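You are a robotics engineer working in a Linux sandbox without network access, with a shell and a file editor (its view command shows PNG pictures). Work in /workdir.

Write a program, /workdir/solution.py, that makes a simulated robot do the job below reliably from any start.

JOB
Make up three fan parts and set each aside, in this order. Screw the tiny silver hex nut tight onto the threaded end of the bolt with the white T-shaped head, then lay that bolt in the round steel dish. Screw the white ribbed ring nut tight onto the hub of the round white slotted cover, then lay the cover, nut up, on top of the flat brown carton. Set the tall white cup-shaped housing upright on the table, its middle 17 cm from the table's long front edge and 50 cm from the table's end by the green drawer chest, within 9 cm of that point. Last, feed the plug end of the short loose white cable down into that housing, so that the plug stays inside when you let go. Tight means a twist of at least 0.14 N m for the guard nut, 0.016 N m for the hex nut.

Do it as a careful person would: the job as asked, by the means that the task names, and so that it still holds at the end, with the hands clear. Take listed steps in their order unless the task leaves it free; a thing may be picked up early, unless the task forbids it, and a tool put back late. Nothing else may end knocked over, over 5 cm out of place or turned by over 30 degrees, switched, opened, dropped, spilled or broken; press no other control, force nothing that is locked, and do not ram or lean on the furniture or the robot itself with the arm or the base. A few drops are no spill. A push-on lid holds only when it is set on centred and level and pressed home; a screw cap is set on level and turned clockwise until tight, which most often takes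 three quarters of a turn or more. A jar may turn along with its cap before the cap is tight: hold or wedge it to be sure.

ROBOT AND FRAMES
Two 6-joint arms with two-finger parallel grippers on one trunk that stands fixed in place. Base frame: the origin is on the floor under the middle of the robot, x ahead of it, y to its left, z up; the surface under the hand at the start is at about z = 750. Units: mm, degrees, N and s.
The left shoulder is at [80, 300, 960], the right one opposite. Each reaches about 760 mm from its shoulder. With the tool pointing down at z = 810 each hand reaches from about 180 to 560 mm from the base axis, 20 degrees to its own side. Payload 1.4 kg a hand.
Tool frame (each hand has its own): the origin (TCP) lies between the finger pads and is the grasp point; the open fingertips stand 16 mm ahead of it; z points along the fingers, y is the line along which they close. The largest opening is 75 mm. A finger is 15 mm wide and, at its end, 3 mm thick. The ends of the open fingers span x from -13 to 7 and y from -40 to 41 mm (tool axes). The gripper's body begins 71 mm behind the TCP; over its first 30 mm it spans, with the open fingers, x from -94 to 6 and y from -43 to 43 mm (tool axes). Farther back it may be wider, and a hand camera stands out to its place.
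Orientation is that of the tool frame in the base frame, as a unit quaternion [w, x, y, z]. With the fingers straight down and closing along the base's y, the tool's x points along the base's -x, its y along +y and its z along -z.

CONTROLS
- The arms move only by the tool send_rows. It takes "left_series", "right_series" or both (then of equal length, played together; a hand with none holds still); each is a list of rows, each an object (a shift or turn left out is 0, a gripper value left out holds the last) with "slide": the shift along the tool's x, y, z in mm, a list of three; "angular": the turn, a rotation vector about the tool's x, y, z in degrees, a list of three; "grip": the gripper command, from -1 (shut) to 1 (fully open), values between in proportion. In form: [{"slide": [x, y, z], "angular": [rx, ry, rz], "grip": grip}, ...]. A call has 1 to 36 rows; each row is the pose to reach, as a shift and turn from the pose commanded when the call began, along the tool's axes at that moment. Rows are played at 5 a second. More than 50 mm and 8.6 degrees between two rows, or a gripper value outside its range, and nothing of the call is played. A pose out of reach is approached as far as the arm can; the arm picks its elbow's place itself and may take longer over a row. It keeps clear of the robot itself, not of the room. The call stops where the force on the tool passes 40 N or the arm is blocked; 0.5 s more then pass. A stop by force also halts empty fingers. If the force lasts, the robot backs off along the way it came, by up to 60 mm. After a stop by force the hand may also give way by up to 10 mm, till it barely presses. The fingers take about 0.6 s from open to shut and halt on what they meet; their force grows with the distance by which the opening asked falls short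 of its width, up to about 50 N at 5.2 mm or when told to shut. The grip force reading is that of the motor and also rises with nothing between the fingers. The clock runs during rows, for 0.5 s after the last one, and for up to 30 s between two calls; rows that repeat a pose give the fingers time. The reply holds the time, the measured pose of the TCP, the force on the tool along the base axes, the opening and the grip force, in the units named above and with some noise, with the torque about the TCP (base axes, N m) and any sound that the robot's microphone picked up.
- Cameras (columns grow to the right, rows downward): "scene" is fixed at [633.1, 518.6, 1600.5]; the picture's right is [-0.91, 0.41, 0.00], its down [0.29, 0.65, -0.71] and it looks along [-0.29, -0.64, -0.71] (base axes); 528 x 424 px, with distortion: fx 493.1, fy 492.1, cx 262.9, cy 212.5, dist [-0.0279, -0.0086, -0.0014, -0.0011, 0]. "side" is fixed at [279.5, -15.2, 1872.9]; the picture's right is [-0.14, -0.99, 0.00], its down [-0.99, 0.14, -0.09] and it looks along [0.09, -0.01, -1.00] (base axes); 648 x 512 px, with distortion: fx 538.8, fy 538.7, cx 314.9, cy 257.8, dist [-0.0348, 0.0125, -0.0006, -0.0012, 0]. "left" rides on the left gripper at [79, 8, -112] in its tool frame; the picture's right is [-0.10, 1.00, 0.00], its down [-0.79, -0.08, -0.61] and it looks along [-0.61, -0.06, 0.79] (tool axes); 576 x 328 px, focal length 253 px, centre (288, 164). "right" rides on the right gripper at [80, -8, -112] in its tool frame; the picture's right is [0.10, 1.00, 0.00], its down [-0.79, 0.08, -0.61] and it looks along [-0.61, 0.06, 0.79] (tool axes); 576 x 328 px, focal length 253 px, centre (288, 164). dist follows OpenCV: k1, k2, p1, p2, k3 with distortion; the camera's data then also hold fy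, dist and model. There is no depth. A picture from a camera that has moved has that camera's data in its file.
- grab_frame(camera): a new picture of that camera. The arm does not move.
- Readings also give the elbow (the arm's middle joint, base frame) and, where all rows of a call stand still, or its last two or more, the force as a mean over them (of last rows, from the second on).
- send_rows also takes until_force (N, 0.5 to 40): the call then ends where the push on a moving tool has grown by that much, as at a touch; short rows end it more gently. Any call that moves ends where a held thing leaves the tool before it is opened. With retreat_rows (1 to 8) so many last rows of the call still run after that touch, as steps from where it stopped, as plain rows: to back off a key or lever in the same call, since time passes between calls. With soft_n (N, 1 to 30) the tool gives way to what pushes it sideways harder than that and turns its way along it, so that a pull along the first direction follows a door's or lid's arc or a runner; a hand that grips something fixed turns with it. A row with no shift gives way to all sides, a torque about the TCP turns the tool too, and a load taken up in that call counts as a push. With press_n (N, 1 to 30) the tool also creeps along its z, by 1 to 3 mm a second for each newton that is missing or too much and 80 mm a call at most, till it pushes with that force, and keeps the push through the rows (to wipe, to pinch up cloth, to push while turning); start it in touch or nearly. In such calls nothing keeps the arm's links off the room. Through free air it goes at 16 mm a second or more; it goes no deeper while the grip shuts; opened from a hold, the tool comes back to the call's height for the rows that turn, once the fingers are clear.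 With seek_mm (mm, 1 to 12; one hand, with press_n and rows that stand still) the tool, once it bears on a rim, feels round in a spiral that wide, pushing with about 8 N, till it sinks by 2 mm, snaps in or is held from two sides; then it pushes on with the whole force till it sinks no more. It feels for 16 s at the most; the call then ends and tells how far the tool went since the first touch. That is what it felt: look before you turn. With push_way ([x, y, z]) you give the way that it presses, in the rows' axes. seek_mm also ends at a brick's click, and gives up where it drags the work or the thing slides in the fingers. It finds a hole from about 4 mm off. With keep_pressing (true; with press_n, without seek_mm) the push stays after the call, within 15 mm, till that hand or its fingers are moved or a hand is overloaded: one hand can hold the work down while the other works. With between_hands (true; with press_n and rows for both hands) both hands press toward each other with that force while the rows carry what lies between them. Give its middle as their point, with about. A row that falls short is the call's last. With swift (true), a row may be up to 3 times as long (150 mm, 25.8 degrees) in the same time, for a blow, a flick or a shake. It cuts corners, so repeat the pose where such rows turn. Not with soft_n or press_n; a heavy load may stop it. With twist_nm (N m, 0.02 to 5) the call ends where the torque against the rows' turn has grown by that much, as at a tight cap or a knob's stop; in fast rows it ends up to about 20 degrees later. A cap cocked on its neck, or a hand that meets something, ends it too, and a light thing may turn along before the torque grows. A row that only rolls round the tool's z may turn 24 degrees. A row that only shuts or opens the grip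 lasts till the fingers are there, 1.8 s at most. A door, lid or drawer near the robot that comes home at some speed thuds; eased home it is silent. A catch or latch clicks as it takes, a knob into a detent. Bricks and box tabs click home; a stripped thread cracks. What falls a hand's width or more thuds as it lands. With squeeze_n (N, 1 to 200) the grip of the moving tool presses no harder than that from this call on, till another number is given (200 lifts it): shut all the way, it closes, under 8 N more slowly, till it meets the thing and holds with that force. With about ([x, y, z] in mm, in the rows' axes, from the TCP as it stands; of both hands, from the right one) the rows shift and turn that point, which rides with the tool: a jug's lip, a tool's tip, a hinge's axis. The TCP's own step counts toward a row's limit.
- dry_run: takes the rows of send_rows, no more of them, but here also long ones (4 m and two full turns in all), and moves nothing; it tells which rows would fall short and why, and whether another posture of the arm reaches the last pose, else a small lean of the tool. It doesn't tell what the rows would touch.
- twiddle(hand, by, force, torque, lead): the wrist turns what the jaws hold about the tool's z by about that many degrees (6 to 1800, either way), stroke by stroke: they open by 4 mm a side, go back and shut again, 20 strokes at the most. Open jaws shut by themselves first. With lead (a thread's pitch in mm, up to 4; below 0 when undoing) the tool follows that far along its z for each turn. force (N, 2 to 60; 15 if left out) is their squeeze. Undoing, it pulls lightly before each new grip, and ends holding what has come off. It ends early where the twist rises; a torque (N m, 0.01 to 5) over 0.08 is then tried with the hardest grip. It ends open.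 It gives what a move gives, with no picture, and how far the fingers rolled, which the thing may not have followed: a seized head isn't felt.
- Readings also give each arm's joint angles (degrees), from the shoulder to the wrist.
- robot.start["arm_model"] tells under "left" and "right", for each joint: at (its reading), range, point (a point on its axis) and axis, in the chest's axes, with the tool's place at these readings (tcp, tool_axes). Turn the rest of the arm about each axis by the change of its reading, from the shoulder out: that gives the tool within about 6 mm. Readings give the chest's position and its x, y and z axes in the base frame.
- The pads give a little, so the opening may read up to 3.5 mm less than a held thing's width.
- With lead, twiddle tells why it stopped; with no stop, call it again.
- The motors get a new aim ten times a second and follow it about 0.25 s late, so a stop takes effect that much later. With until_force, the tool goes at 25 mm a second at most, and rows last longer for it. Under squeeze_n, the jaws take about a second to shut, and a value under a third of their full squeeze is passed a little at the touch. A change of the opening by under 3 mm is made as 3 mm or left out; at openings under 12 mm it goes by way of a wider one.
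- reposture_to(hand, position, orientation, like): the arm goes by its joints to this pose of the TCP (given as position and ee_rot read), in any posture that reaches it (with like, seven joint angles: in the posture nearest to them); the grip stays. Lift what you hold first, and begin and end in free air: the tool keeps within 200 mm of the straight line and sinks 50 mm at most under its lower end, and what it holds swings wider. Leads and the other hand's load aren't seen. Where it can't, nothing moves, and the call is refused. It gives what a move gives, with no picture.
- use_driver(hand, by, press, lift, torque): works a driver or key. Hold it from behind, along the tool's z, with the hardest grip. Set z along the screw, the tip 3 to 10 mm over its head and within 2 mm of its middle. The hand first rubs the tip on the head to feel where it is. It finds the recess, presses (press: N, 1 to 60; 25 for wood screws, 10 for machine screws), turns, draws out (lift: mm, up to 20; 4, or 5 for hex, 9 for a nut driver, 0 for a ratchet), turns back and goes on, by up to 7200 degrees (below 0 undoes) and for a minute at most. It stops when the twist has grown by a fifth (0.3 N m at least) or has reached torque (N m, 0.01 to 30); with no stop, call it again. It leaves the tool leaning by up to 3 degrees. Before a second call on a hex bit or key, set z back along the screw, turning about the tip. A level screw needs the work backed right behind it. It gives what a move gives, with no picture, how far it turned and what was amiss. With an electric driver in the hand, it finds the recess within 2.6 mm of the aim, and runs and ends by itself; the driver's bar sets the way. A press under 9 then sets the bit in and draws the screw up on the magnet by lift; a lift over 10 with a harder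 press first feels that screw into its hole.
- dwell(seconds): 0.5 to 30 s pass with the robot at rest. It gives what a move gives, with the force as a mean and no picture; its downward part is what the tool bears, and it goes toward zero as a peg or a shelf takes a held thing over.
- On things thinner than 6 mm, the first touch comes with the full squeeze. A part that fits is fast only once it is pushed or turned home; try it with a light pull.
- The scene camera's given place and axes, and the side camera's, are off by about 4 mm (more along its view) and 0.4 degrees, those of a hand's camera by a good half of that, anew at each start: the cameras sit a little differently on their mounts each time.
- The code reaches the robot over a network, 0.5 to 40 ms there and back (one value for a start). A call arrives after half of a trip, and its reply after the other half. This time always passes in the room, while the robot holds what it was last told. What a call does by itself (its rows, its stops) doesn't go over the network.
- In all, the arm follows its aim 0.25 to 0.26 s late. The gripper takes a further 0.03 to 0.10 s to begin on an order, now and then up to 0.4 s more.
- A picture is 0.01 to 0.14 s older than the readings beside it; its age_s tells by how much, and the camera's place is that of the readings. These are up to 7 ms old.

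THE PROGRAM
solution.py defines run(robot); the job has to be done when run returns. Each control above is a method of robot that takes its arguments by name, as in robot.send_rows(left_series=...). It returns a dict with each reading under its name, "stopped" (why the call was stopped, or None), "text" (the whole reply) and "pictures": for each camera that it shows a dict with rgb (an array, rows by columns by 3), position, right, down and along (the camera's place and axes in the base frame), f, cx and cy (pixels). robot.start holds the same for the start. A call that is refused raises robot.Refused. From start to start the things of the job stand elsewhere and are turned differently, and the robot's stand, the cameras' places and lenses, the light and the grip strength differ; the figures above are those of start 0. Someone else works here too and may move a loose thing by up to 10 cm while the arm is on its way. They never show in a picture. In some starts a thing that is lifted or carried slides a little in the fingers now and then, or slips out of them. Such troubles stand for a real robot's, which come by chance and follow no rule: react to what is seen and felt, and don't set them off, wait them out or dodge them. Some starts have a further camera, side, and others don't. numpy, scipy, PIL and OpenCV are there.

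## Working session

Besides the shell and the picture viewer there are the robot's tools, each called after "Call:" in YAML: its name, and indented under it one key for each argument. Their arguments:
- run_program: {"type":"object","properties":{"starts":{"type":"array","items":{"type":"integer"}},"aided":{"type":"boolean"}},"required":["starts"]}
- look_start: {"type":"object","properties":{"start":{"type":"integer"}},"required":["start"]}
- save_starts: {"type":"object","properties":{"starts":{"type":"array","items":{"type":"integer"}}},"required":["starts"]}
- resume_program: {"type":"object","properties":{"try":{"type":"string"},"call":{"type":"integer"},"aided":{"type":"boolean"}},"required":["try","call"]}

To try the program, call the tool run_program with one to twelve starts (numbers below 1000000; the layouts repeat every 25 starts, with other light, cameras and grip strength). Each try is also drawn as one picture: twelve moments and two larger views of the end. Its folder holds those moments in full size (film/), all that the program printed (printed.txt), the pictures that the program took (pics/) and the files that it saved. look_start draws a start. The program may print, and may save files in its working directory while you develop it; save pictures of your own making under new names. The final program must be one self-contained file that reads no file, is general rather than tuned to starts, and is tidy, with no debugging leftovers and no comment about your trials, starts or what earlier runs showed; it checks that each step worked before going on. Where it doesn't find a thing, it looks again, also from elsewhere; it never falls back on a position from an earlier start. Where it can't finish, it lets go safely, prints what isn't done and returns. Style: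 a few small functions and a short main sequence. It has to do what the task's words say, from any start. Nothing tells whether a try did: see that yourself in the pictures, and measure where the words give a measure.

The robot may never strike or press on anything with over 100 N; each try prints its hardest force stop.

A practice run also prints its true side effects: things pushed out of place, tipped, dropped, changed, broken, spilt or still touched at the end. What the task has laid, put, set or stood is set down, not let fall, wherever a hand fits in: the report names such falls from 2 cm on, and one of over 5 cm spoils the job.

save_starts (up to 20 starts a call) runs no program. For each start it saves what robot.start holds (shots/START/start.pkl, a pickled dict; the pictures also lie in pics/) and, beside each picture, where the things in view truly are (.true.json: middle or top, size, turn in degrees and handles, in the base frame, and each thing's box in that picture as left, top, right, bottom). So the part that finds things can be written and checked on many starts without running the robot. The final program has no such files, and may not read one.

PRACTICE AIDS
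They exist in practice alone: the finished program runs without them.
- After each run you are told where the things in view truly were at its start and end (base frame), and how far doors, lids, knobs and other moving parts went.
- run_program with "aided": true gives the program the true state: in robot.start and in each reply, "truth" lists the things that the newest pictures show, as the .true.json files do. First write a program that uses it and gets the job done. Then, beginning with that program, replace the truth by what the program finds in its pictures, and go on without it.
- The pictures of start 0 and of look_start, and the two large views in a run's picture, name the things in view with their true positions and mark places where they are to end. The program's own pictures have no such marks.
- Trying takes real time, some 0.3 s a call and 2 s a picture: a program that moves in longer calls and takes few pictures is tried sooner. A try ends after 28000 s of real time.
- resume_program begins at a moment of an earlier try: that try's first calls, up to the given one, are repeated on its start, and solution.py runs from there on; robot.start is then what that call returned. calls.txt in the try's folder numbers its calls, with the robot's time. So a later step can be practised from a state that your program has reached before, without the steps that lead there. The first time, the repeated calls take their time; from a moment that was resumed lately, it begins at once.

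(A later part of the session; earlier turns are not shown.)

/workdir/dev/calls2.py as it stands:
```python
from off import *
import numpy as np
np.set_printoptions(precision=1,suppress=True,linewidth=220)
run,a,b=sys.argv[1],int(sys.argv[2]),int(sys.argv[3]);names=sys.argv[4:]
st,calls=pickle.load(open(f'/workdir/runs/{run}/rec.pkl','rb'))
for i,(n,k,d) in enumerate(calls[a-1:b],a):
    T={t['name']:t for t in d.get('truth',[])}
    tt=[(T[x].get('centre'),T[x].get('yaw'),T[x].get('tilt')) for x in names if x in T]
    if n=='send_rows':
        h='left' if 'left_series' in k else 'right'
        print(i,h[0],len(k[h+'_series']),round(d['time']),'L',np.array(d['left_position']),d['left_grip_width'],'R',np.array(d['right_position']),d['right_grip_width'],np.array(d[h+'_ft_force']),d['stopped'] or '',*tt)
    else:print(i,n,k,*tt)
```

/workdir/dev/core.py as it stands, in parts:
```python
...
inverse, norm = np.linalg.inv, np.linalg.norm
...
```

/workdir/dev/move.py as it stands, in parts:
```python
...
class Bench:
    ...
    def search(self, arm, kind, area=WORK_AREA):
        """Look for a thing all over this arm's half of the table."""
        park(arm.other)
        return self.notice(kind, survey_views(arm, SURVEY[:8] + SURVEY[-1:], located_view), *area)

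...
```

Call:
run_program:
  starts: [126,128,131,133,138,139,140,148]
  aided: true

```text
start 126: the program ran to its end; ended at 1047 s after 484 calls; force stops 0; side effects: none; picture: runs/032_start126/film.png
truly, at the start (base frame, mm): wing bolt middle [310.0, 91.0, 755.0], turned 0.0 degrees; steel screw dish top [570.0, 50.0, 751.0], turned -90.0 degrees; front cover middle [359.0, -120.0, 765.0], turned -180.0 degrees; flat carton middle [350.0, 240.0, 775.0], turned 0.0 degrees; motor cowl middle [546.0, -172.0, 831.0], turned -150.0 degrees; table's front leaf top [310.0, 20.0, 750.0], turned -90.0 degrees; cable plug middle [337.0, -399.0, 753.0], turned 43.0 degrees; white cable middle [401.0, -324.0, 752.0]; insulating tape middle [490.0, 360.0, 759.0], turned -90.0 degrees; pliers middle [301.0, 412.0, 758.0], turned 0.0 degrees; crank wheel middle [309.0, -482.0, 785.0], turned to 0.0 degrees (shut 0.0, open 360.0); fan motor middle [313.0, -523.0, 789.0], turned -90.0 degrees; paint brush middle [560.0, 455.0, 757.0], turned 7.0 degrees; swing knob middle [617.0, -439.0, 758.0], turned -113.0 degrees; white motor lead middle [280.0, -554.0, 762.0]; yellow motor lead middle [278.0, -553.0, 758.0]
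truly, at the end (base frame, mm): wing bolt middle [561.0, 50.0, 758.0], turned 62.0 degrees; steel screw dish top [570.0, 50.0, 751.0], turned -90.0 degrees; front cover middle [333.0, 237.0, 813.0], turned -174.0 degrees; flat carton middle [350.0, 240.0, 775.0], turned 0.0 degrees; motor cowl middle [357.0, -9.0, 831.0], turned -117.0 degrees; table's front leaf top [310.0, 20.0, 750.0], turned -90.0 degrees; cable plug middle [363.0, -21.0, 771.0], turned -156.0 degrees; crank wheel middle [309.0, -482.0, 785.0], turned to 0.0 degrees (shut 0.0, open 360.0); pliers middle [301.0, 412.0, 758.0], turned 0.0 degrees; fan motor middle [313.0, -523.0, 789.0], turned -90.0 degrees; white motor lead middle [280.0, -554.0, 762.0]; yellow motor lead middle [278.0, -553.0, 758.0]; guard nut middle [338.0, 237.0, 826.0], turned -103.0 degrees; red motor lead middle [288.0, -556.0, 758.0]; blue motor lead middle [280.0, -559.0, 754.0]; motor shaft middle [350.0, -634.0, 789.0], turned to -0.1 degrees (shut 0.0, open 360.0)
truly, parts that move: crank wheel turns from 0 (shut) to 360 (open) degrees: 0 at the start, 0 to 0 on the way, 0 at the end; motor shaft turns from 0 (shut) to 360 (open) degrees: -0.1 at the start, -0.1 to -0.1 on the way, -0.1 at the end
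fit_hex_nut: rehearsed: the held thing left the tool
fit_ring_nut: rehearsed: the held thing left the tool
The job is done.

start 128: the program ran to its end; ended at 394 s after 185 calls; force stops 0; side effects: wing bolt is still touched; tilt nut is still touched; picture: runs/032_start128/film.png
truly, at the start (base frame, mm): wing bolt middle [410.0, 141.0, 755.0], turned 0.0 degrees; steel screw dish top [670.0, 100.0, 751.0], turned -90.0 degrees; front cover middle [350.0, -72.0, 765.0], turned 107.0 degrees; flat carton middle [450.0, 290.0, 775.0], turned 0.0 degrees; motor cowl middle [646.0, -122.0, 831.0], turned -150.0 degrees; table's front leaf top [410.0, 70.0, 750.0], turned -90.0 degrees; cable plug middle [322.0, -183.0, 756.0], turned -132.0 degrees; crank wheel middle [409.0, -432.0, 785.0], turned to 0.0 degrees (shut 0.0, open 360.0); pliers middle [401.0, 462.0, 758.0], turned 0.0 degrees; fan motor middle [413.0, -473.0, 789.0], turned -90.0 degrees; white cable middle [261.0, -248.0, 720.0]; white motor lead middle [380.0, -504.0, 762.0]; yellow motor lead middle [378.0, -503.0, 758.0]; red motor lead middle [388.0, -506.0, 758.0]; blue motor lead middle [380.0, -509.0, 754.0]; insulating tape middle [590.0, 410.0, 759.0], turned -90.0 degrees
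truly, at the end (base frame, mm): wing bolt middle [341.0, -129.0, 860.0], turned 30.0 degrees; steel screw dish top [670.0, 100.0, 751.0], turned -90.0 degrees; front cover middle [350.0, -72.0, 765.0], turned 107.0 degrees; flat carton middle [450.0, 290.0, 775.0], turned 0.0 degrees; motor cowl middle [646.0, -122.0, 831.0], turned -150.0 degrees; table's front leaf top [410.0, 70.0, 750.0], turned -90.0 degrees; cable plug middle [322.0, -183.0, 756.0], turned -132.0 degrees; hex nut middle [412.0, 31.0, 773.0], turned -75.0 degrees; guard nut middle [490.0, 50.0, 757.0], turned -90.0 degrees; white cable middle [261.0, -248.0, 720.0]; steel screw dish middle [670.0, 100.0, 760.0], turned -90.0 degrees; crank wheel middle [409.0, -432.0, 785.0], turned to 0.0 degrees (shut 0.0, open 360.0); fan motor middle [413.0, -473.0, 789.0], turned -90.0 degrees; insulating tape middle [590.0, 410.0, 759.0], turned -90.0 degrees; swing link middle [828.0, 96.0, 751.0], turned -65.0 degrees; pliers middle [401.0, 462.0, 758.0], turned 0.0 degrees
truly, parts that move: crank wheel turns from 0 (shut) to 360 (open) degrees: 0 at the start, 0 to 0 on the way, 0 at the end; motor shaft turns from 0 (shut) to 360 (open) degrees: -0.1 at the start, -0.1 to -0.1 on the way, -0.1 at the end
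fit_hex_nut: rehearsed: the held thing left the tool
fit_hex_nut: the hex nut did not catch
recover: right hand out of reach, approached as far as the arm can: row 4 (row 4: the arm would meet the other arm; short by 5.0 mm and 0.0 degrees)
recover: it found no way there; nothing moved
recover: it found no way there; nothing moved
fit_hex_nut: the bolt is not to be found
recover: it found no way there; nothing moved
recover: it found no way there; nothing moved
recover: it found no way there; nothing moved
fit_hex_nut: the bolt is not to be found
recover: it found no way there; nothing moved
recover: right hand out of reach, approached as far as the arm can: row 2 (row 2: the arm would meet the other arm; short by 4.0 mm and 0.0 degrees)
recover: it found no way there; nothing moved
fit_hex_nut: the bolt is not to be found
recover: right hand out of reach, approached as far as the arm can: row 2 (row 2: the arm would meet the other arm; short by 3.0 mm and 0.0 degrees)
recover: right hand out of reach, approached as far as the arm can: row 2 (row 2: the arm would meet the other arm; short by 5.0 mm and 0.0 degrees)
recover: right hand out of reach, approached as far as the arm can: row 2 (row 2: the arm would meet the other arm; short by 4.0 mm and 0.0 degrees)
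fit_hex_nut: the bolt is not to be found
recover: right hand out of reach, approached as far as the arm can: row 2 (row 2: the arm would meet the other arm; short by 5.0 mm and 0.0 degrees)
recover: right hand out of reach, approached as far as the arm can: row 3 (row 3: the arm would meet the other arm; short by 4.0 mm and 0.0 degrees)
recover: right hand out of reach, approached as far as the arm can: row 3 (row 3: the arm would meet the other arm; short by 6.0 mm and 0.0 degrees)
Not done: screw the hex nut onto the bolt; lay the bolt in the dish; screw the ring nut onto the cover; lay the cover on the carton; stand the housing at its place; feed the plug into the housing

start 131: the program ran to its end; ended at 1388 s after 623 calls; force stops 0; side effects: none; picture: runs/032_start131/film.png
truly, at the start (base frame, mm): wing bolt middle [460.0, -9.0, 755.0], turned 0.0 degrees; steel screw dish top [705.0, -108.0, 751.0], turned -91.0 degrees; front cover middle [485.0, -273.0, 765.0], turned -7.0 degrees; flat carton middle [500.0, 140.0, 775.0], turned 0.0 degrees; motor cowl middle [696.0, -272.0, 831.0], turned -150.0 degrees; table's front leaf top [460.0, -80.0, 750.0], turned -90.0 degrees; cable plug middle [407.0, -502.0, 753.0], turned 147.0 degrees; pliers middle [451.0, 312.0, 758.0], turned 0.0 degrees; white cable middle [320.0, -459.0, 743.0]; hex nut middle [460.0, -120.0, 753.0], turned -90.0 degrees; insulating tape middle [640.0, 260.0, 759.0], turned -90.0 degrees; guard nut middle [540.0, -100.0, 757.0], turned -90.0 degrees; crank wheel middle [459.0, -582.0, 785.0], turned to 0.0 degrees (shut 0.0, open 360.0); paint brush middle [710.0, 355.0, 757.0], turned 7.0 degrees; fan motor middle [463.0, -623.0, 789.0], turned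 -90.0 degrees; yellow motor lead middle [428.0, -653.0, 758.0]
truly, at the end (base frame, mm): wing bolt middle [703.0, -106.0, 757.0], turned -80.0 degrees; steel screw dish top [705.0, -108.0, 751.0], turned -91.0 degrees; front cover middle [467.0, 131.0, 814.0], turned -62.0 degrees; flat carton middle [500.0, 140.0, 775.0], turned 0.0 degrees; motor cowl middle [512.0, -117.0, 831.0], turned -129.0 degrees; table's front leaf top [460.0, -80.0, 750.0], turned -90.0 degrees; cable plug middle [518.0, -133.0, 772.0], turned 175.0 degrees; crank wheel middle [459.0, -582.0, 785.0], turned to 0.0 degrees (shut 0.0, open 360.0); pliers middle [451.0, 312.0, 758.0], turned 0.0 degrees; white motor lead middle [430.0, -654.0, 762.0]; yellow motor lead middle [428.0, -653.0, 758.0]; red motor lead middle [438.0, -656.0, 758.0]; blue motor lead middle [430.0, -659.0, 754.0]; fan motor middle [463.0, -623.0, 789.0], turned -90.0 degrees; white cable middle [473.0, -126.0, 852.0]; guard nut middle [465.0, 136.0, 826.0], turned -95.0 degrees
truly, parts that move: crank wheel turns from 0 (shut) to 360 (open) degrees: 0 at the start, 0 to 0 on the way, 0 at the end; motor shaft turns from 0 (shut) to 360 (open) degrees: -0.1 at the start, -0.1 to -0.1 on the way, -0.1 at the end
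fit_hex_nut: rehearsed: the held thing left the tool
fit_hex_nut: stopped in row 3 (right hand): the held thing left the tool; the commanded pose is now the measured one
feed_cable: rehearsed: the held thing left the tool
The job is done.

start 133: the program ran to its end; ended at 1503 s after 654 calls; force stops 0; side effects: none; picture: runs/032_start133/film.png
truly, at the start (base frame, mm): wing bolt middle [410.0, 141.0, 755.0], turned 0.0 degrees; steel screw dish top [654.0, 30.0, 751.0], turned 180.0 degrees; front cover middle [439.0, -122.0, 765.0], turned -78.0 degrees; flat carton middle [406.0, 274.0, 775.0], turned 2.0 degrees; motor cowl middle [646.0, -122.0, 831.0], turned -150.0 degrees; table's front leaf top [410.0, 70.0, 750.0], turned -90.0 degrees; cable plug middle [301.0, -159.0, 753.0], turned -64.0 degrees; white cable middle [354.0, -242.0, 752.0]; crank wheel middle [409.0, -432.0, 785.0], turned to 0.0 degrees (shut 0.0, open 360.0); pliers middle [401.0, 462.0, 758.0], turned 0.0 degrees; fan motor middle [413.0, -473.0, 789.0], turned -90.0 degrees; white motor lead middle [380.0, -504.0, 762.0]; yellow motor lead middle [378.0, -503.0, 758.0]; red motor lead middle [388.0, -506.0, 758.0]; blue motor lead middle [380.0, -509.0, 754.0]; insulating tape middle [590.0, 410.0, 759.0], turned -90.0 degrees
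truly, at the end (base frame, mm): wing bolt middle [651.0, 29.0, 758.0], turned 68.0 degrees; steel screw dish top [654.0, 30.0, 751.0], turned 180.0 degrees; front cover middle [384.0, 308.0, 814.0], turned -146.0 degrees; flat carton middle [399.0, 315.0, 775.0], turned 12.0 degrees; motor cowl middle [452.0, 44.0, 831.0], turned -131.0 degrees; table's front leaf top [410.0, 70.0, 750.0], turned -90.0 degrees; cable plug middle [456.0, 67.0, 772.0], turned 1.0 degrees; guard nut middle [388.0, 311.0, 826.0], turned 142.0 degrees; crank wheel middle [409.0, -432.0, 785.0], turned to 0.0 degrees (shut 0.0, open 360.0); white motor lead middle [380.0, -504.0, 762.0]; yellow motor lead middle [378.0, -503.0, 758.0]; pliers middle [401.0, 462.0, 758.0], turned 0.0 degrees; red motor lead middle [388.0, -506.0, 758.0]; blue motor lead middle [380.0, -509.0, 754.0]; fan motor middle [413.0, -473.0, 789.0], turned -90.0 degrees; motor shaft middle [450.0, -584.0, 789.0], turned to -0.1 degrees (shut 0.0, open 360.0)
truly, parts that move: crank wheel turns from 0 (shut) to 360 (open) degrees: 0 at the start, 0 to 0 on the way, 0 at the end; motor shaft turns from 0 (shut) to 360 (open) degrees: -0.1 at the start, -0.1 to -0.1 on the way, -0.1 at the end
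fit_hex_nut: rehearsed: the held thing left the tool
lay_cover_on_carton: rehearsed: the held thing left the tool
lay_cover_on_carton: the fingers missed the cover
lay_cover_on_carton: the fingers missed the cover
The job is done.

start 138: the program ran to its end; ended at 525 s after 249 calls; force stops 0; side effects: wing bolt was dropped, not set down; wing bolt was let fall 10 cm into its place; picture: runs/032_start138/film.png
truly, at the start (base frame, mm): wing bolt middle [360.0, 41.0, 755.0], turned 0.0 degrees; steel screw dish top [620.0, 0.0, 751.0], turned -90.0 degrees; front cover middle [361.0, -186.0, 765.0], turned 157.0 degrees; flat carton middle [400.0, 190.0, 775.0], turned 0.0 degrees; motor cowl middle [596.0, -222.0, 831.0], turned -150.0 degrees; table's front leaf top [360.0, -30.0, 750.0], turned -90.0 degrees; cable plug middle [420.0, -360.0, 753.0], turned 52.0 degrees; pliers middle [351.0, 362.0, 758.0], turned 0.0 degrees; white cable middle [472.0, -276.0, 752.0]; insulating tape middle [540.0, 310.0, 759.0], turned -90.0 degrees; crank wheel middle [359.0, -532.0, 785.0], turned to 0.0 degrees (shut 0.0, open 360.0); hex nut middle [360.0, -70.0, 753.0], turned -90.0 degrees; paint brush middle [610.0, 405.0, 757.0], turned 7.0 degrees; guard nut middle [440.0, -50.0, 757.0], turned -90.0 degrees; fan motor middle [363.0, -573.0, 789.0], turned -90.0 degrees; white motor lead middle [330.0, -604.0, 762.0]
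truly, at the end (base frame, mm): wing bolt middle [347.0, -96.0, 755.0], turned -72.0 degrees; steel screw dish top [620.0, 0.0, 751.0], turned -90.0 degrees; front cover middle [361.0, -186.0, 765.0], turned 157.0 degrees; flat carton middle [400.0, 190.0, 775.0], turned 0.0 degrees; motor cowl middle [596.0, -222.0, 831.0], turned -150.0 degrees; table's front leaf top [360.0, -30.0, 750.0], turned -90.0 degrees; cable plug middle [282.0, -1.0, 756.0], turned 160.0 degrees; pliers middle [351.0, 362.0, 758.0], turned 0.0 degrees; crank wheel middle [359.0, -532.0, 785.0], turned to 0.0 degrees (shut 0.0, open 360.0); fan motor middle [363.0, -573.0, 789.0], turned -90.0 degrees; white motor lead middle [330.0, -604.0, 762.0]; yellow motor lead middle [328.0, -603.0, 758.0]; blue motor lead middle [330.0, -609.0, 754.0]; insulating tape middle [540.0, 310.0, 759.0], turned -90.0 degrees; paint brush middle [610.0, 405.0, 757.0], turned 7.0 degrees
truly, parts that move: crank wheel turns from 0 (shut) to 360 (open) degrees: 0 at the start, 0 to 0 on the way, 0 at the end
fit_hex_nut: rehearsed: the held thing left the tool
fit_hex_nut: the bolt is out of the left arm's reach
fit_hex_nut: no arm can move the bolt there
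fit_hex_nut: no arm can move the bolt there
fit_hex_nut: no arm can move the bolt there
fit_hex_nut: no arm can move the bolt there
Not done: screw the hex nut onto the bolt; lay the bolt in the dish; screw the ring nut onto the cover; lay the cover on the carton; stand the housing at its place; feed the plug into the housing

start 139: the program ran to its end; ended at 1461 s after 623 calls; force stops 0; side effects: motor cowl tipped; picture: runs/032_start139/film.png
truly, at the start (base frame, mm): wing bolt middle [360.0, 141.0, 755.0], turned 0.0 degrees; steel screw dish top [620.0, 100.0, 751.0], turned -90.0 degrees; front cover middle [390.0, -73.0, 765.0], turned -5.0 degrees; flat carton middle [400.0, 290.0, 775.0], turned 0.0 degrees; motor cowl middle [596.0, -122.0, 831.0], turned -150.0 degrees; table's front leaf top [360.0, 70.0, 750.0], turned -90.0 degrees; cable plug middle [279.0, -210.0, 753.0], turned 116.0 degrees; crank wheel middle [359.0, -432.0, 785.0], turned to 0.0 degrees (shut 0.0, open 360.0); fan motor middle [363.0, -473.0, 789.0], turned -90.0 degrees; pliers middle [351.0, 462.0, 758.0], turned 0.0 degrees; insulating tape middle [540.0, 410.0, 759.0], turned -90.0 degrees; white motor lead middle [330.0, -504.0, 762.0]; yellow motor lead middle [328.0, -503.0, 758.0]; blue motor lead middle [330.0, -509.0, 754.0]; white cable middle [226.0, -129.0, 743.0]; guard nut middle [440.0, 50.0, 757.0], turned -90.0 degrees
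truly, at the end (base frame, mm): wing bolt middle [610.0, 103.0, 757.0], turned 72.0 degrees; steel screw dish top [620.0, 100.0, 751.0], turned -90.0 degrees; front cover middle [391.0, 284.0, 814.0], turned -78.0 degrees; flat carton middle [400.0, 290.0, 775.0], turned 0.0 degrees; motor cowl middle [672.0, -266.0, 805.0], turned -133.0 degrees; table's front leaf top [360.0, 70.0, 750.0], turned -90.0 degrees; cable plug middle [279.0, -210.0, 753.0], turned 116.0 degrees; crank wheel middle [359.0, -432.0, 785.0], turned to 0.0 degrees (shut 0.0, open 360.0); white motor lead middle [330.0, -504.0, 762.0]; yellow motor lead middle [328.0, -503.0, 758.0]; red motor lead middle [338.0, -506.0, 758.0]; blue motor lead middle [330.0, -509.0, 754.0]; fan motor middle [363.0, -473.0, 789.0], turned -90.0 degrees; pliers middle [351.0, 462.0, 758.0], turned 0.0 degrees; guard nut middle [390.0, 289.0, 827.0], turned -115.0 degrees; motor shaft middle [400.0, -584.0, 789.0], turned to -0.1 degrees (shut 0.0, open 360.0)
truly, parts that move: crank wheel turns from 0 (shut) to 360 (open) degrees: 0 at the start, 0 to 0 on the way, 0 at the end; motor shaft turns from 0 (shut) to 360 (open) degrees: -0.1 at the start, -0.1 to -0.1 on the way, -0.1 at the end
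stand_housing: rehearsed: the held thing left the tool
stand_housing: the housing is not to be found
stand_housing: the housing is not to be found
stand_housing: the housing is not to be found
stand_housing: the housing is not to be found
stand_housing: the housing is not to be found
Not done: stand the housing at its place; feed the plug into the housing

start 140: the program ran to its end; ended at 1016 s after 449 calls; force stops 0; side effects: none; picture: runs/032_start140/film.png
truly, at the start (base frame, mm): wing bolt middle [410.0, 41.0, 755.0], turned 0.0 degrees; steel screw dish top [670.0, 0.0, 751.0], turned -90.0 degrees; front cover middle [439.0, -209.0, 765.0], turned -58.0 degrees; flat carton middle [450.0, 190.0, 775.0], turned 0.0 degrees; motor cowl middle [646.0, -222.0, 831.0], turned -150.0 degrees; table's front leaf top [410.0, -30.0, 750.0], turned -90.0 degrees; cable plug middle [393.0, -361.0, 753.0], turned 102.0 degrees; white cable middle [362.0, -268.0, 752.0]; pliers middle [401.0, 362.0, 758.0], turned 0.0 degrees; insulating tape middle [590.0, 310.0, 759.0], turned -90.0 degrees; crank wheel middle [409.0, -532.0, 785.0], turned to 0.0 degrees (shut 0.0, open 360.0); hex nut middle [410.0, -70.0, 753.0], turned -90.0 degrees; guard nut middle [490.0, -50.0, 757.0], turned -90.0 degrees; fan motor middle [413.0, -573.0, 789.0], turned -90.0 degrees; paint brush middle [660.0, 405.0, 757.0], turned 7.0 degrees; swing knob middle [717.0, -489.0, 758.0], turned -113.0 degrees
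truly, at the end (base frame, mm): wing bolt middle [666.0, -3.0, 757.0], turned 62.0 degrees; steel screw dish top [670.0, 0.0, 751.0], turned -90.0 degrees; front cover middle [389.0, 182.0, 814.0], turned -128.0 degrees; flat carton middle [450.0, 190.0, 775.0], turned 0.0 degrees; motor cowl middle [452.0, -51.0, 831.0], turned -128.0 degrees; table's front leaf top [410.0, -30.0, 750.0], turned -90.0 degrees; cable plug middle [455.0, -59.0, 772.0], turned -159.0 degrees; pliers middle [401.0, 362.0, 758.0], turned 0.0 degrees; crank wheel middle [409.0, -532.0, 785.0], turned to 0.0 degrees (shut 0.0, open 360.0); guard nut middle [392.0, 186.0, 826.0], turned -21.0 degrees; fan motor middle [413.0, -573.0, 789.0], turned -90.0 degrees; motor shaft middle [450.0, -684.0, 789.0], turned to -0.1 degrees (shut 0.0, open 360.0); white cable middle [414.0, -77.0, 853.0]; insulating tape middle [590.0, 310.0, 759.0], turned -90.0 degrees
truly, parts that move: crank wheel turns from 0 (shut) to 360 (open) degrees: 0 at the start, 0 to 0 on the way, 0 at the end; motor shaft turns from 0 (shut) to 360 (open) degrees: -0.1 at the start, -0.1 to -0.1 on the way, -0.1 at the end
feed_cable: rehearsed: the held thing left the tool
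The job is done.

start 148: the program ran to its end; ended at 1044 s after 463 calls; force stops 0; side effects: none; picture: runs/032_start148/film.png
truly, at the start (base frame, mm): wing bolt middle [410.0, 41.0, 755.0], turned 0.0 degrees; steel screw dish top [670.0, 0.0, 751.0], turned -90.0 degrees; front cover middle [381.0, -221.0, 765.0], turned -151.0 degrees; flat carton middle [450.0, 190.0, 775.0], turned 0.0 degrees; motor cowl middle [646.0, -222.0, 831.0], turned -150.0 degrees; table's front leaf top [410.0, -30.0, 750.0], turned -90.0 degrees; cable plug middle [448.0, -332.0, 753.0], turned 4.0 degrees; pliers middle [401.0, 362.0, 758.0], turned 0.0 degrees; white cable middle [544.0, -315.0, 752.0]; insulating tape middle [590.0, 310.0, 759.0], turned -90.0 degrees; crank wheel middle [409.0, -532.0, 785.0], turned to 0.0 degrees (shut 0.0, open 360.0); hex nut middle [410.0, -70.0, 753.0], turned -90.0 degrees; guard nut middle [490.0, -50.0, 757.0], turned -90.0 degrees; fan motor middle [413.0, -573.0, 789.0], turned -90.0 degrees; paint brush middle [660.0, 405.0, 757.0], turned 7.0 degrees; white motor lead middle [380.0, -604.0, 762.0]
truly, at the end (base frame, mm): wing bolt middle [668.0, 6.0, 758.0], turned 72.0 degrees; steel screw dish top [670.0, 0.0, 751.0], turned -90.0 degrees; front cover middle [443.0, 189.0, 814.0], turned 145.0 degrees; flat carton middle [450.0, 190.0, 775.0], turned 0.0 degrees; motor cowl middle [463.0, -51.0, 831.0], turned -131.0 degrees; table's front leaf top [410.0, -30.0, 750.0], turned -90.0 degrees; cable plug middle [461.0, -31.0, 774.0], turned 36.0 degrees; pliers middle [401.0, 362.0, 758.0], turned 0.0 degrees; crank wheel middle [409.0, -532.0, 785.0], turned to 0.0 degrees (shut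 0.0, open 360.0); white motor lead middle [380.0, -604.0, 762.0]; yellow motor lead middle [378.0, -603.0, 758.0]; fan motor middle [413.0, -573.0, 789.0], turned -90.0 degrees; guard nut middle [447.0, 186.0, 827.0], turned -89.0 degrees; motor shaft middle [450.0, -684.0, 789.0], turned to -0.1 degrees (shut 0.0, open 360.0); insulating tape middle [590.0, 310.0, 759.0], turned -90.0 degrees
truly, parts that move: crank wheel turns from 0 (shut) to 360 (open) degrees: 0 at the start, 0 to 0 on the way, 0 at the end; motor shaft turns from 0 (shut) to 360 (open) degrees: -0.1 at the start, -0.1 to -0.1 on the way, -0.1 at the end
lay_cover_on_carton: stopped in row 7 (left hand): the held thing left the tool; the commanded pose is now the measured one
The job is done.
```

```bash
cd /workdir/runs; grep -v "located\|^\[[0-9]* [0-9]*s\]     " 032_start128/out.txt | cut -c1-230 | head -48
```

```text
[74 140s] edges 269.0 535.0
[74 140s] carton [427.07 276.12 800.  ] 0.0 0.87
[74 140s] housing [ 633.43 -132.11  898.  ] 205.5 0.61
[74 140s] cover [334.99 -83.9  762.  ] 0 0.9
[74 140s] dish [657.13  86.84 768.  ] 0 0.9
[74 140s] ring nut [475.8  39.4 763.5] 0.0 0.81
[74 140s] bolt [397.7  147.07 761.  ] 265.5 0.95
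[74 140s] hex nut [396.67  21.08 754.7 ] 45.5 0.96
[74 140s] line 12 [ 312.08 -183.07  753.  ] [ 275.07 -223.36  753.  ] 7.9 [4.61 4.7 ]
[76 173s] bolt [398.65 146.58 761.  ] 270.0 0.95
[80 182s] landed [-1.03  0.37  0.3 ]
[81 184s] holding bolt 31.8
[85 196s] hex nut [396.63  20.99 754.7 ] 1.5 0.92
[89 206s] landed [-0.51 -1.58 -2.76]
[90 207s] holding hex nut 9.6
[90 207s] REHEARSED DROP hex nut [399.95  23.63 764.86]
[93 212s]    dropped at [397.69  19.58 803.63] 0.0
[93 212s] TROUBLE fit_hex_nut rehearsed: the held thing left the tool
[101 231s] set down bolt [-3.44  1.38  0.17  0.49  0.68  0.06] [-0.5  0.1  4.3]
[107 246s] bolt [400.34 143.54 761.  ] 334.5 0.9
[111 255s] landed [ 0.61 -0.15  1.5 ]
[112 257s] holding bolt 31.8
[116 269s] hex nut [391.4  19.  754.7] 1.5 0.89
[120 279s] landed [ 0.28  0.46 -2.71]
[121 281s] holding hex nut 9.6
[124 288s] station [ 339. -120.  870.] 72
[134 312s] shank [ 0.37 -3.01 -0.15] 26.33634086886615 [-0.87 -0.67  0.08] [array([1.  , 1.49]), array([-0.19,  1.59]), array([-0.91, -0.9 ]), array([ 0.97, -0.48])]
[134 312s] hex nut's face [389.66  18.13 755.  ] 0 0.16
[136 319s] nut [ 3.62  0.   14.73] [ 2.36 -0.   10.02] [ 0.79 -0.37 -6.46]
[137 321s] pressed [-1.67 -0.13 -1.62] ([371.0, -130.0, 894.0], -92.0, 24) ([359.0, -124.0, 873.0], 33.0, 25)
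[139 329s] turned [-1.82  0.85 -2.08] ([368.0, -135.0, 887.0], 173.0, 24) ([358.0, -122.0, 868.0], 33.0, 27)
[140 332s] pulled [ -0.14   0.74 -15.54] ([370.0, -140.0, 903.0], 173.0, 25) ([359.0, -124.0, 872.0], 33.0, 26)
[141 333s] TROUBLE fit_hex_nut the hex nut did not catch
[143 341s] TROUBLE recover right hand out of reach, approached as far as the arm can: row 4 (row 4: the arm would meet the other arm; short by 5.0 mm and 0.0 degrees)
[144 343s] TROUBLE recover it found no way there; nothing moved
[145 345s] TROUBLE recover it found no way there; nothing moved
[145 345s] TROUBLE fit_hex_nut the bolt is not to be found
[146 347s] TROUBLE recover it found no way there; nothing moved
[147 349s] TROUBLE recover it found no way there; nothing moved
[148 351s] TROUBLE recover it found no way there; nothing moved
[148 351s] TROUBLE fit_hex_nut the bolt is not to be found
[149 353s] TROUBLE recover it found no way there; nothing moved
[153 358s] TROUBLE recover right hand out of reach, approached as far as the arm can: row 2 (row 2: the arm would meet the other arm; short by 4.0 mm and 0.0 degrees)
[154 360s] TROUBLE recover it found no way there; nothing moved
[154 360s] TROUBLE fit_hex_nut the bolt is not to be found
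[158 366s] TROUBLE recover right hand out of reach, approached as far as the arm can: row 2 (row 2: the arm would meet the other arm; short by 3.0 mm and 0.0 degrees)
[162 371s] TROUBLE recover right hand out of reach, approached as far as the arm can: row 2 (row 2: the arm would meet the other arm; short by 5.0 mm and 0.0 degrees)
[166 377s] TROUBLE recover right hand out of reach, approached as far as the arm can: row 2 (row 2: the arm would meet the other arm; short by 4.0 mm and 0.0 degrees)
```

```bash
cd /workdir/runs; grep -v "located\|^\[[0-9]* [0-9]*s\]     " 032_start138/out.txt | cut -c1-230 | head -48
```

```text
[74 141s] edges 233.0 445.0
[74 141s] carton [382.81 188.47 800.  ] 0.0 0.91
[74 141s] housing [ 589.69 -215.27  898.  ] 205.5 0.62
[74 141s] cover [ 357.29 -185.    762.  ] 0 0.9
[74 141s] dish [609.48   2.72 768.  ] 0 0.91
[74 141s] ring nut [430.08 -48.34 763.5 ] 0.0 0.87
[74 141s] bolt [350.17  56.87 761.  ] 267.0 0.96
[74 141s] hex nut [351.65 -68.29 754.7 ] 1.0 0.95
[74 141s] line 41 [ 402.79 -366.57  753.  ] [ 518.15 -218.75  753.  ] 11.2 [5.64 5.79]
[76 174s] bolt [350.78  56.87 761.  ] 271.5 0.95
[80 183s] landed [-0.01  1.07  0.07]
[81 185s] holding bolt 31.8
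[85 197s] hex nut [351.48 -68.3  754.7 ] 9.0 0.93
[90 209s] landed [-1.33 -1.11 -2.83]
[91 211s] holding hex nut 9.7
[95 218s] station [ 303. -120.  870.] 80
[96 224s] REHEARSED DROP bolt [ 305.46 -121.72  876.95]
[99 230s]    dropped at [ 303.95 -116.81  870.03] 0.0
[99 230s] TROUBLE fit_hex_nut rehearsed: the held thing left the tool
[107 251s] set down hex nut [-3.52 -1.05  0.01 -0.53  0.48  0.19] [0.3 0.1 2.7]
[116 267s] bolt [425.44 -66.71 761.  ] 100.0 0.66
[119 272s] bolt [323.05 -96.65 761.  ] 20.0 0.57
[122 276s] bolt [243.65 -24.3  761.  ] 111.5 0.62
[124 281s] bolt [243.43   7.44 761.  ] 136.0 0.77
[137 286s] bolt [323.39 -97.16 761.  ] 27.0 0.69
[140 290s] bolt [322.8  -96.27 761.  ] 20.0 0.59
[143 294s] bolt [323.36 -97.32 761.  ] 21.5 0.58
[146 299s] bolt [323.41 -97.28 761.  ] 21.5 0.58
[166 347s] bolt [ 409.15 -351.12  761.  ] 323.0 0.81
[172 353s] bolt [ 414.12 -348.24  761.  ] 138.5 0.7
[174 356s] bolt [ 414.16 -348.22  761.  ] 140.0 0.7
[176 360s] bolt [ 413.71 -350.9   761.  ] 140.0 0.71
[181 373s] landed [-0.15  0.26  0.35]
[182 374s] holding bolt 31.8
[186 386s] set down bolt [-1.53 -2.91 -0.44 -0.66  0.24  0.31] [-1.5 -1.8  4. ]
[192 401s] bolt [269.8    2.12 761.  ] 74.5 0.57
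[194 406s] bolt [269.78   2.24 761.  ] 244.0 0.59
[197 410s] bolt [269.77   2.21 761.  ] 248.5 0.59
[199 415s] bolt [269.77   2.2  761.  ] 244.0 0.6
[219 466s] bolt [ 729.68 -291.95  761.  ] 267.0 0.86
[219 466s] TROUBLE fit_hex_nut the bolt is out of the left arm's reach
[225 479s] TROUBLE fit_hex_nut no arm can move the bolt there
[231 491s] TROUBLE fit_hex_nut no arm can move the bolt there
[237 502s] TROUBLE fit_hex_nut no arm can move the bolt there
[243 514s] TROUBLE fit_hex_nut no arm can move the bolt there
```

```bash
cd /workdir/dev; python3 pics.py 032_start138:116,119,140 032_start128:125-135 cols=3 zoom=1; python3 calls2.py 032_start138 98 120 "wing bolt" "hex nut" | tail -24 | cut -c1-220
```

```text
98 l 4 228 L [ 306.3 -127.   884.3] 45.6 R [ 235.3 -425.5  968.1] 9.7 [-0.3 -2.2 -0.6]  ([351.0, -94.0, 755.0], -70.0, 96) ([235.0, -422.0, 955.0], -150.0, 1)
99 l 5 230 L [ 306.4 -126.9  884.3] 0.0 R [ 235.3 -425.5  968. ] 9.7 [-0.2 -2.9 -1.5]  ([351.0, -94.0, 755.0], -70.0, 96) ([235.0, -422.0, 955.0], -150.0, 1)
100 l 5 232 L [ 306.4 -126.9  884.4] 22.0 R [ 235.3 -425.5  967.8] 9.7 [ 0.2 -1.4 -2.3]  ([351.0, -94.0, 755.0], -70.0, 96) ([235.0, -422.0, 955.0], -150.0, 1)
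101 l 7 234 L [283.2 -84.5 890.8] 22.0 R [ 235.2 -425.5  967.8] 9.7 [ 0.5 -2.2 -3. ]  ([351.0, -94.0, 755.0], -70.0, 96) ([235.0, -422.0, 955.0], -150.0, 1)
102 l 30 241 L [235.4 429.4 967.5] 22.0 R [ 235.  -425.4  967.7] 9.7 [-0.7 -2.9 -2.2]  ([351.0, -94.0, 755.0], -70.0, 96) ([235.0, -422.0, 955.0], -150.0, 1)
103 reposture_to {'hand': 'left', 'position': [235.5438591104506, 430.62190143568176, 968.0057544488901], 'orientation': [np.float64(0.014478294225850067), np.float64(-0.24088559753730043), np.float64(0.9703782124310742)
104 r 20 246 L [235.3 429.8 967.6] 22.0 R [365.7 -65.7 833.3] 9.7 [-2.2 -3.3  0. ]  ([351.0, -94.0, 755.0], -70.0, 96) ([365.0, -71.0, 818.0], -82.0, 0)
105 reposture_to {'hand': 'right', 'position': [364.9787253016743, -64.3685077444785, 828.5471311056402], 'orientation': [np.float64(0.014186125324323855), np.float64(-0.32569495411868504), np.float64(0.9453413428442916)
106 r 6 249 L [235.3 429.8 967.6] 22.0 R [368.  -62.5 786.4] 9.7 [0.  0.1 1.8]  ([351.0, -94.0, 755.0], -70.0, 96) ([367.0, -68.0, 771.0], -82.0, 1)
107 r 10 251 L [235.3 429.9 967.6] 22.0 R [368.7 -61.9 768.1] 9.7 [0.3 0.1 2.7]  ([351.0, -94.0, 755.0], -70.0, 96) ([367.0, -68.0, 753.0], -82.0, 0)
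108 r 3 252 L [235.3 429.9 967.7] 22.0 R [368.5 -61.9 768.4] 9.7 [1.  0.1 1.9]  ([351.0, -94.0, 755.0], -70.0, 96) ([367.0, -68.0, 753.0], -82.0, 0)
109 r 5 254 L [235.3 429.9 967.7] 22.0 R [368.4 -62.  768.4] 29.7 [ 1.8 -0.1  1.8]  ([351.0, -94.0, 755.0], -70.0, 96) ([367.0, -68.0, 753.0], -82.0, 0)
110 r 8 256 L [235.4 429.8 967.9] 22.0 R [363.8 -67.5 822.2] 29.7 [-0.7 -0.5 -2.1]  ([347.0, -96.0, 755.0], -72.0, 96) ([367.0, -68.0, 753.0], -82.0, 0)
111 r 20 261 L [235.4 429.9 967.9] 22.0 R [ 235.8 -425.5  967.7] 29.7 [ 2.5 -1.1  1.6]  ([347.0, -96.0, 755.0], -72.0, 96)
112 dry_run {'left_series': [{'slide': [8.426588161603775, -0.909281250182346, -54.58478153899466], 'angular': [-1.8448882012457115, -15.932979272319216, -0.08230781553999504]}, {'slide': [-34.693809455965436, -58.879738
113 dry_run {'left_series': [{'slide': [8.426588161603775, -0.909281250182346, -54.58478153899466], 'angular': [-1.8448882012457115, -15.932979272319216, -0.08230781553999504]}, {'slide': [-38.727105061508325, -59.468510
114 dry_run {'left_series': [{'slide': [8.426588161603775, -0.909281250182346, -54.58478153899466], 'angular': [-1.8448882012457115, -15.932979272319216, -0.08230781553999504]}, {'slide': [-34.693809455965436, -58.879738
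115 l 28 267 L [ 306.9 -123.5  836.4] 74.8 R [ 235.5 -425.5  967.6] 29.7 [-4.2  7.1 -0.6]  ([347.0, -96.0, 755.0], -72.0, 96) ([367.0, -68.0, 753.0], -82.0, 0)
116 grab_frame {'camera': 'left'} ([347.0, -96.0, 755.0], -72.0, 96) ([367.0, -68.0, 753.0], -82.0, 0)
117 dry_run {'left_series': [{'slide': [-13.944152987415805, -16.15870565062494, -138.39513119108574], 'angular': [13.261520020799784, -9.725030298186022, -0.2158708981017465]}, {'slide': [-6.003398631325808, -8.30993709
118 l 14 272 L [274.8 -70.1 902.3] 74.8 R [ 235.4 -425.4  967.6] 29.7 [ 1.7 -1.9 -1. ]  ([347.0, -96.0, 755.0], -72.0, 96) ([367.0, -68.0, 753.0], -82.0, 0)
119 grab_frame {'camera': 'left'} ([347.0, -96.0, 755.0], -72.0, 96) ([367.0, -68.0, 753.0], -82.0, 0)
120 dry_run {'left_series': [{'slide': [-24.19003607774465, 2.5534506019785113, -106.28623857385924], 'angular': [-0.5154028942784009, -15.323946039309375, -0.4490129674644825]}, {'slide': [-25.58063661741494, -4.9371675
```

View /workdir/v/a.png

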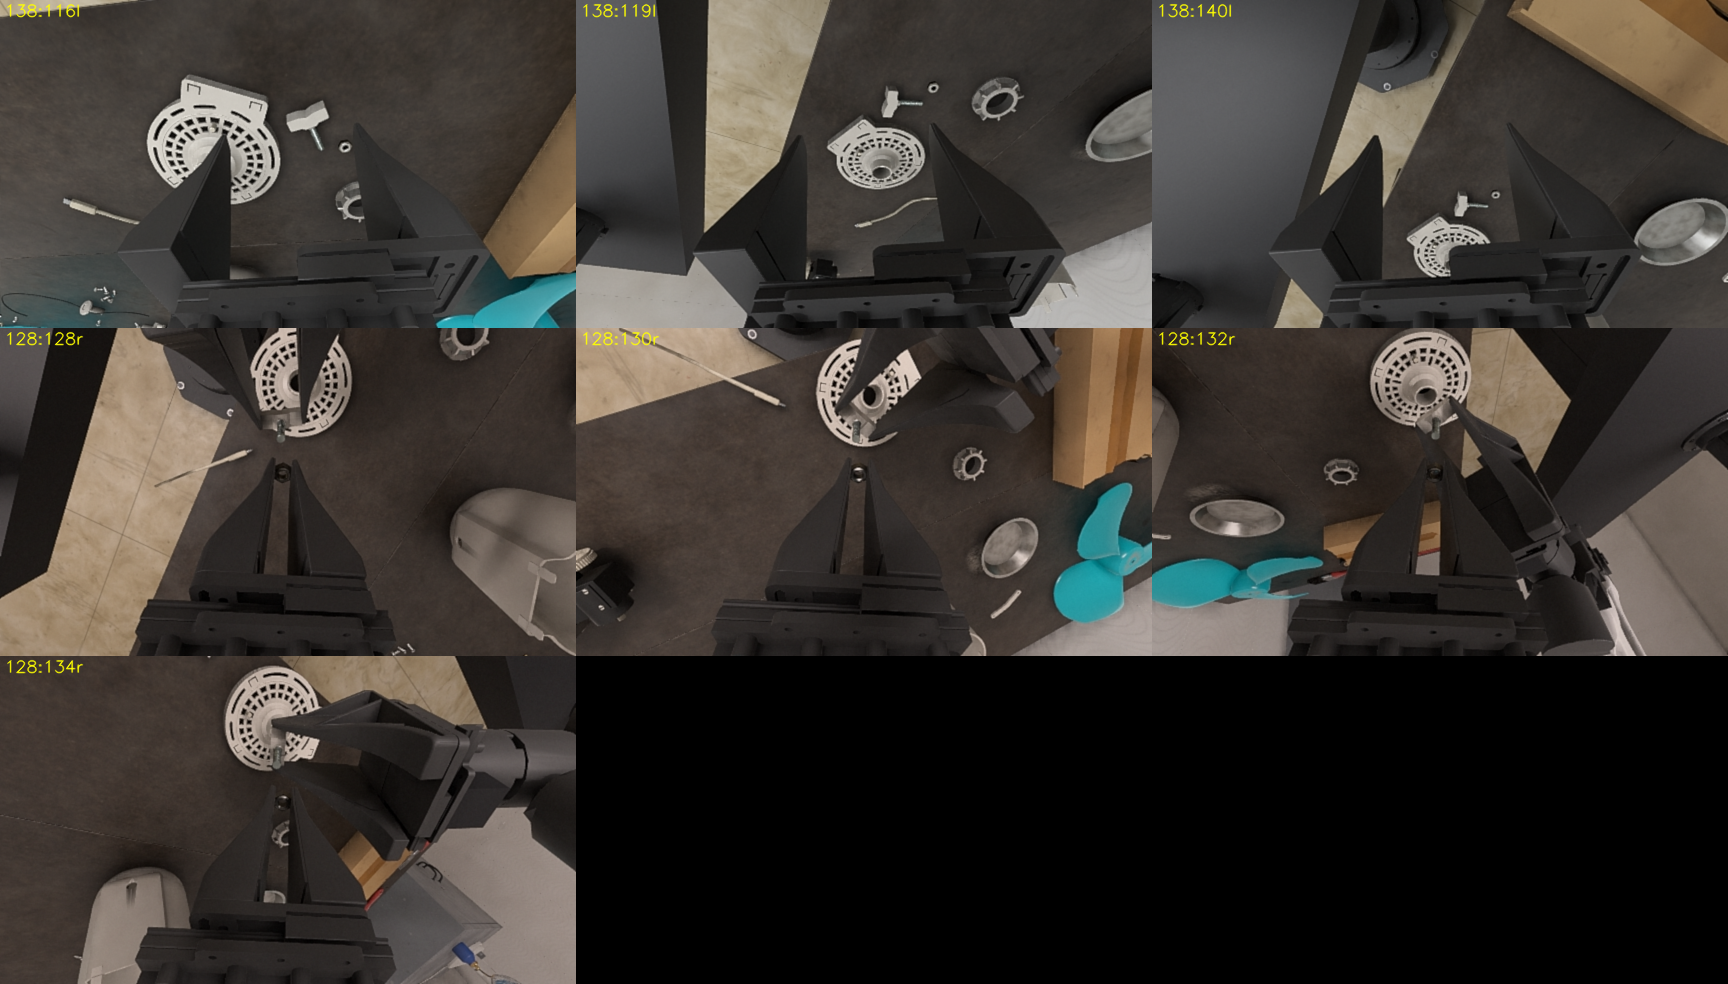

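```bash
cd /workdir/dev; cat > t44.py <<'E'
import re,glob,ast,numpy as np
np.set_printoptions(precision=1,suppress=True,linewidth=220)
for f in sorted(glob.glob('../runs/03[0-9]_*/out.txt')):
    L=open(f).read().splitlines()
    for i,l in enumerate(L):
        if '] pressed' in l:
            out=[]
            for m in L[i:i+2]:
                t=[ast.literal_eval(x) for x in re.findall(r'\(\[[^)]*\)',m)]
                if len(t)<2: out.append(None);continue
                d=np.subtract(t[0][0],t[1][0]);y,k=np.radians([t[1][1]-90,t[1][2]])
                u=np.array([np.sin(k)*np.cos(y),np.sin(k)*np.sin(y),np.cos(k)]);x=np.array([1,0,0])-u[0]*u;x/=np.linalg.norm(x)
                out.append(np.array([d@x,d@np.cross(u,x),d@u,t[1][2]]))
            print(f[8:20],*out,'MISS' if any('not catch' in x for x in L[i:i+5]) else '    ',L[i-2][-5:],L[i-1].split('nut')[1][:50],re.search(r'\[[^]]*\]',L[i-3].split('shank')[1]).group(0))
E
python3 t44.py; grep -A12 "holding housing" ../runs/032_start139/out.txt | cut -c1-160|head; grep -n "REHEARSED" ../runs/032_start139/out.txt;  grep -B6 -A3 "held thing left the tool;" ../runs/032_start131/out.txt | cut -c1-200
```

```text
030_start103 [ 2.2  0.5 23.7 26. ] [-0.2 -0.3 22.1 25. ]       0.17  [ 0.95  0.   13.35] [2.01 0.   8.65] [ 0.25 -0.14 [ 1.46 -3.59  0.84]
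030_start106 [-0.9 -1.4 23.2 17. ] [-0.6 -0.8 23.  16. ]       0.17  [ 3.31  0.   13.95] [ 3.42 -0.    9.25] [ 0.64  0 [-0.35  1.64  2.13]
030_start107 [ 0.   0.4 24.  17. ] [-0.   0.5 23.  18. ]       0.46  [ 3.68  0.   15.32] [ 3.58 -0.   10.63] [ 0.01 -0 [ 1.31 -0.75 -0.87]
030_start118 [ 2.3 -0.9 24.7 17. ] [-0.2  0.4 22.8 16. ]       0.43  [ 5.93  0.   15.25] [ 5.04  0.   10.57] [-0.22 -0 [ 0.31 -1.94  1.17]
030_start119 [-0.  -0.1 23.2 18. ] [-0.  -0.  22.2 19. ]       0.53  [ 5.07  0.   14.96] [ 4.78 -0.   10.26] [ 0.34 -0 [ 1.79 -0.71 -0.07]
030_start121 [-0.2 -0.2 23.1 18. ] [-0.3 -1.1 22.5 19. ]      0 0.5  [ 5.27  0.   14.92] [ 4.09 -0.   10.24] [ 1.64 -0 [ 1.05  0.42 -3.41]
030_start136 [ 2.5  2.  23.9 17. ] [-0.1 -0.9 23.  15. ]       0.59  [ 7.67  0.   14.9 ] [ 3.93  0.   10.26] [ 0.06 -0 [ 0.21 -0.81  2.59]
030_start142 [ 2.9  2.7 23.8 18. ] [ 0.1  1.  22.7 17. ]       0.52  [ 5.61  0.   15.25] [ 4.06 -0.   10.56] [ 0.54 -0 [ 0.53  0.02 -1.21]
031_start125 [ 2.1  2.1 24.8 18. ] [ 0.5 -0.1 22.  17. ]       0.52  [ 3.81  0.   14.94] [ 3.19 -0.   10.21] [ 1.41 -0 [ 0.31 -1.24 -1.81]
031_start127 [ 2.3  2.4 23.9 18. ] [ 0.7  0.8 22.9 17. ]       0.53  [ 5.31  0.   14.93] [ 4.43 -0.   10.17] [-0.69  0 [ 1.04 -1.02 -2.29]
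031_start129 [ 2.  -0.6 24.5 17. ] [ 0.1  0.  23.  17. ]       0.42  [ 3.06  0.   15.57] [ 3.08 -0.   10.84] [ 0.09  0 [ 0.63 -1.2  -1.  ]
031_start130 [ 3.5  2.  24.  17. ] [ 2.3  1.4 24.1 18. ]       0.51  [ 5.21  0.   15.16] [ 3.91  0.   10.42] [ 0.    0 [ 1.51 -2.12 -0.2 ]
031_start134 [ 2.2 -0.  24.4 17. ] [-0.6 -0.3 23.  17. ]       0.48  [ 4.82  0.   15.21] [ 3.97 -0.   10.46] [ 0.08 -0 [ 2.71 -0.68 -2.43]
031_start135 [ 2.4  0.  24.4 17. ] [-0.6 -0.3 23.  17. ]      0 0.5  [ 4.72  0.   14.85] [ 3.82  0.   10.1 ] [-0.21 -0 [ 4.29 -1.91 -2.69]
031_start137 [ 1.7 -0.7 23.8 19. ] [-0.3  0.2 23.1 19. ]       0.37  [ 3.12  0.   14.86] [ 3.24 -0.   10.13] [ 0.71  0 [ 3.52  0.47 -0.58]
031_start146 [ 2.9  0.8 23.4 18. ] [ 2.6  0.2 23.7 19. ]       0.49  [ 5.95  0.   14.27] [3.85 0.   9.53] [ 0.19 -0.11 [ 2.71  0.16 -1.97]
032_start126 [ 2.   0.4 24.2 17. ] [-0.7 -0.3 22.9 16. ]      0 0.3  [ 2.13  0.   14.73] [ 2.38  0.   10.02] [ 0.95  0 [ 0.48 -2.27 -1.64]
032_start128 [ 6.7  2.1 23.9 25. ] [ 4.1 -4.5 24.4 27. ] MISS  0.16  [ 3.62  0.   14.73] [ 2.36 -0.   10.02] [ 0.79 -0 [ 0.37 -3.01 -0.15]
032_start131 [ 0.   0.3 23.9 16. ] [-0.8  0.  22.7 16. ]      0 0.4  [ 4.48  0.   13.88] [ 3.6  -0.    9.14] [ 0.22 -0 [ 2.76 -1.03 -3.06]
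032_start133 [ 2.3  0.5 24.2 16. ] [ 0.3  0.3 22.  17. ]       0.37  [ 2.13  0.   14.83] [ 1.98  0.   10.12] [ 0.23 -0 [ 0.74 -0.82  1.99]
032_start139 [ 2.4  1.  24.2 17. ] [-0.5 -0.1 22.  18. ]       0.34  [ 3.86  0.   15.  ] [ 3.59  0.   10.26] [ 0.12  0 [ 2.07 -1.42 -1.15]
032_start140 [ 3.   0.3 24.6 18. ] [ 0.3 -0.3 22.2 18. ]       0.44  [ 3.71  0.   15.15] [ 4.16  0.   10.4 ] [ 0.15 -0 [ 1.99  0.01 -0.82]
032_start148 [ 2.4  0.7 23.2 17. ] [ 0.8  0.1 21.9 16. ]       0.37  [ 2.24  0.   15.44] [ 2.49 -0.   10.71] [-0.3  -0 [ 1.2  -0.25  0.55]
[392 889s] holding housing 3.6
[392 889s] REHEARSED DROP housing [576.1  -60.46 885.59]
[395 895s]    dropped at [574.52 -60.75 938.1 ] 0.0
[395 895s] TROUBLE stand_housing rehearsed: the held thing left the tool
[403 912s] located 175 [-0.19 -0.98 -1.03  0.11 -0.   -0.05]
[403 912s] housing [652.89  19.32 898.  ] 210.0 0.24
[405 917s] located 171 [-1.9   3.15  0.07 -0.13  0.    0.13]
[405 917s] housing [574.89 -70.49 898.  ] 184.5 0.01
[407 923s] located 102 [ 1.48  1.13 -0.86 -0.01  0.04 -0.17]
[407 923s] housing [589.09 -60.95 898.  ] 71.5 0.01
141:[392 889s] REHEARSED DROP housing [576.1  -60.46 885.59]
[316 741s]      2340 4.2 -0.02 ([381.0, -131.0, 882.0], 98.0, 13)
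[317 742s]      2355 4.2 -0.13 ([381.0, -131.0, 882.0], 98.0, 13)
[318 744s]      2370 4.2 -0.1 ([381.0, -131.0, 882.0], 98.0, 13)
[319 745s]      2385 4.2 -0.05 ([382.0, -131.0, 882.0], 98.0, 13)
[325 761s] regrip 2385 9.9 [-1.09 -1.03  1.91] ([383.0, -133.0, 887.0], 107.0, 12) ([380.0, -130.0, 870.0], -143.0, 12)
[326 763s]      2400 4.2 -0.22 ([382.0, -132.0, 885.0], 96.0, 13)
[327 764s] TROUBLE fit_hex_nut stopped in row 3 (right hand): the held thing left the tool; the commanded pose is now the measured one
[335 784s] set down bolt [-0.57  3.09 -0.58  0.68  0.72  0.1 ] [1.  0.  2.3]
[341 800s] located 79 [-1.96  3.12 -1.51  0.16 -0.11 -0.04]
[341 800s] bolt [377.8 -28.3 761. ] 313.0 0.9
```

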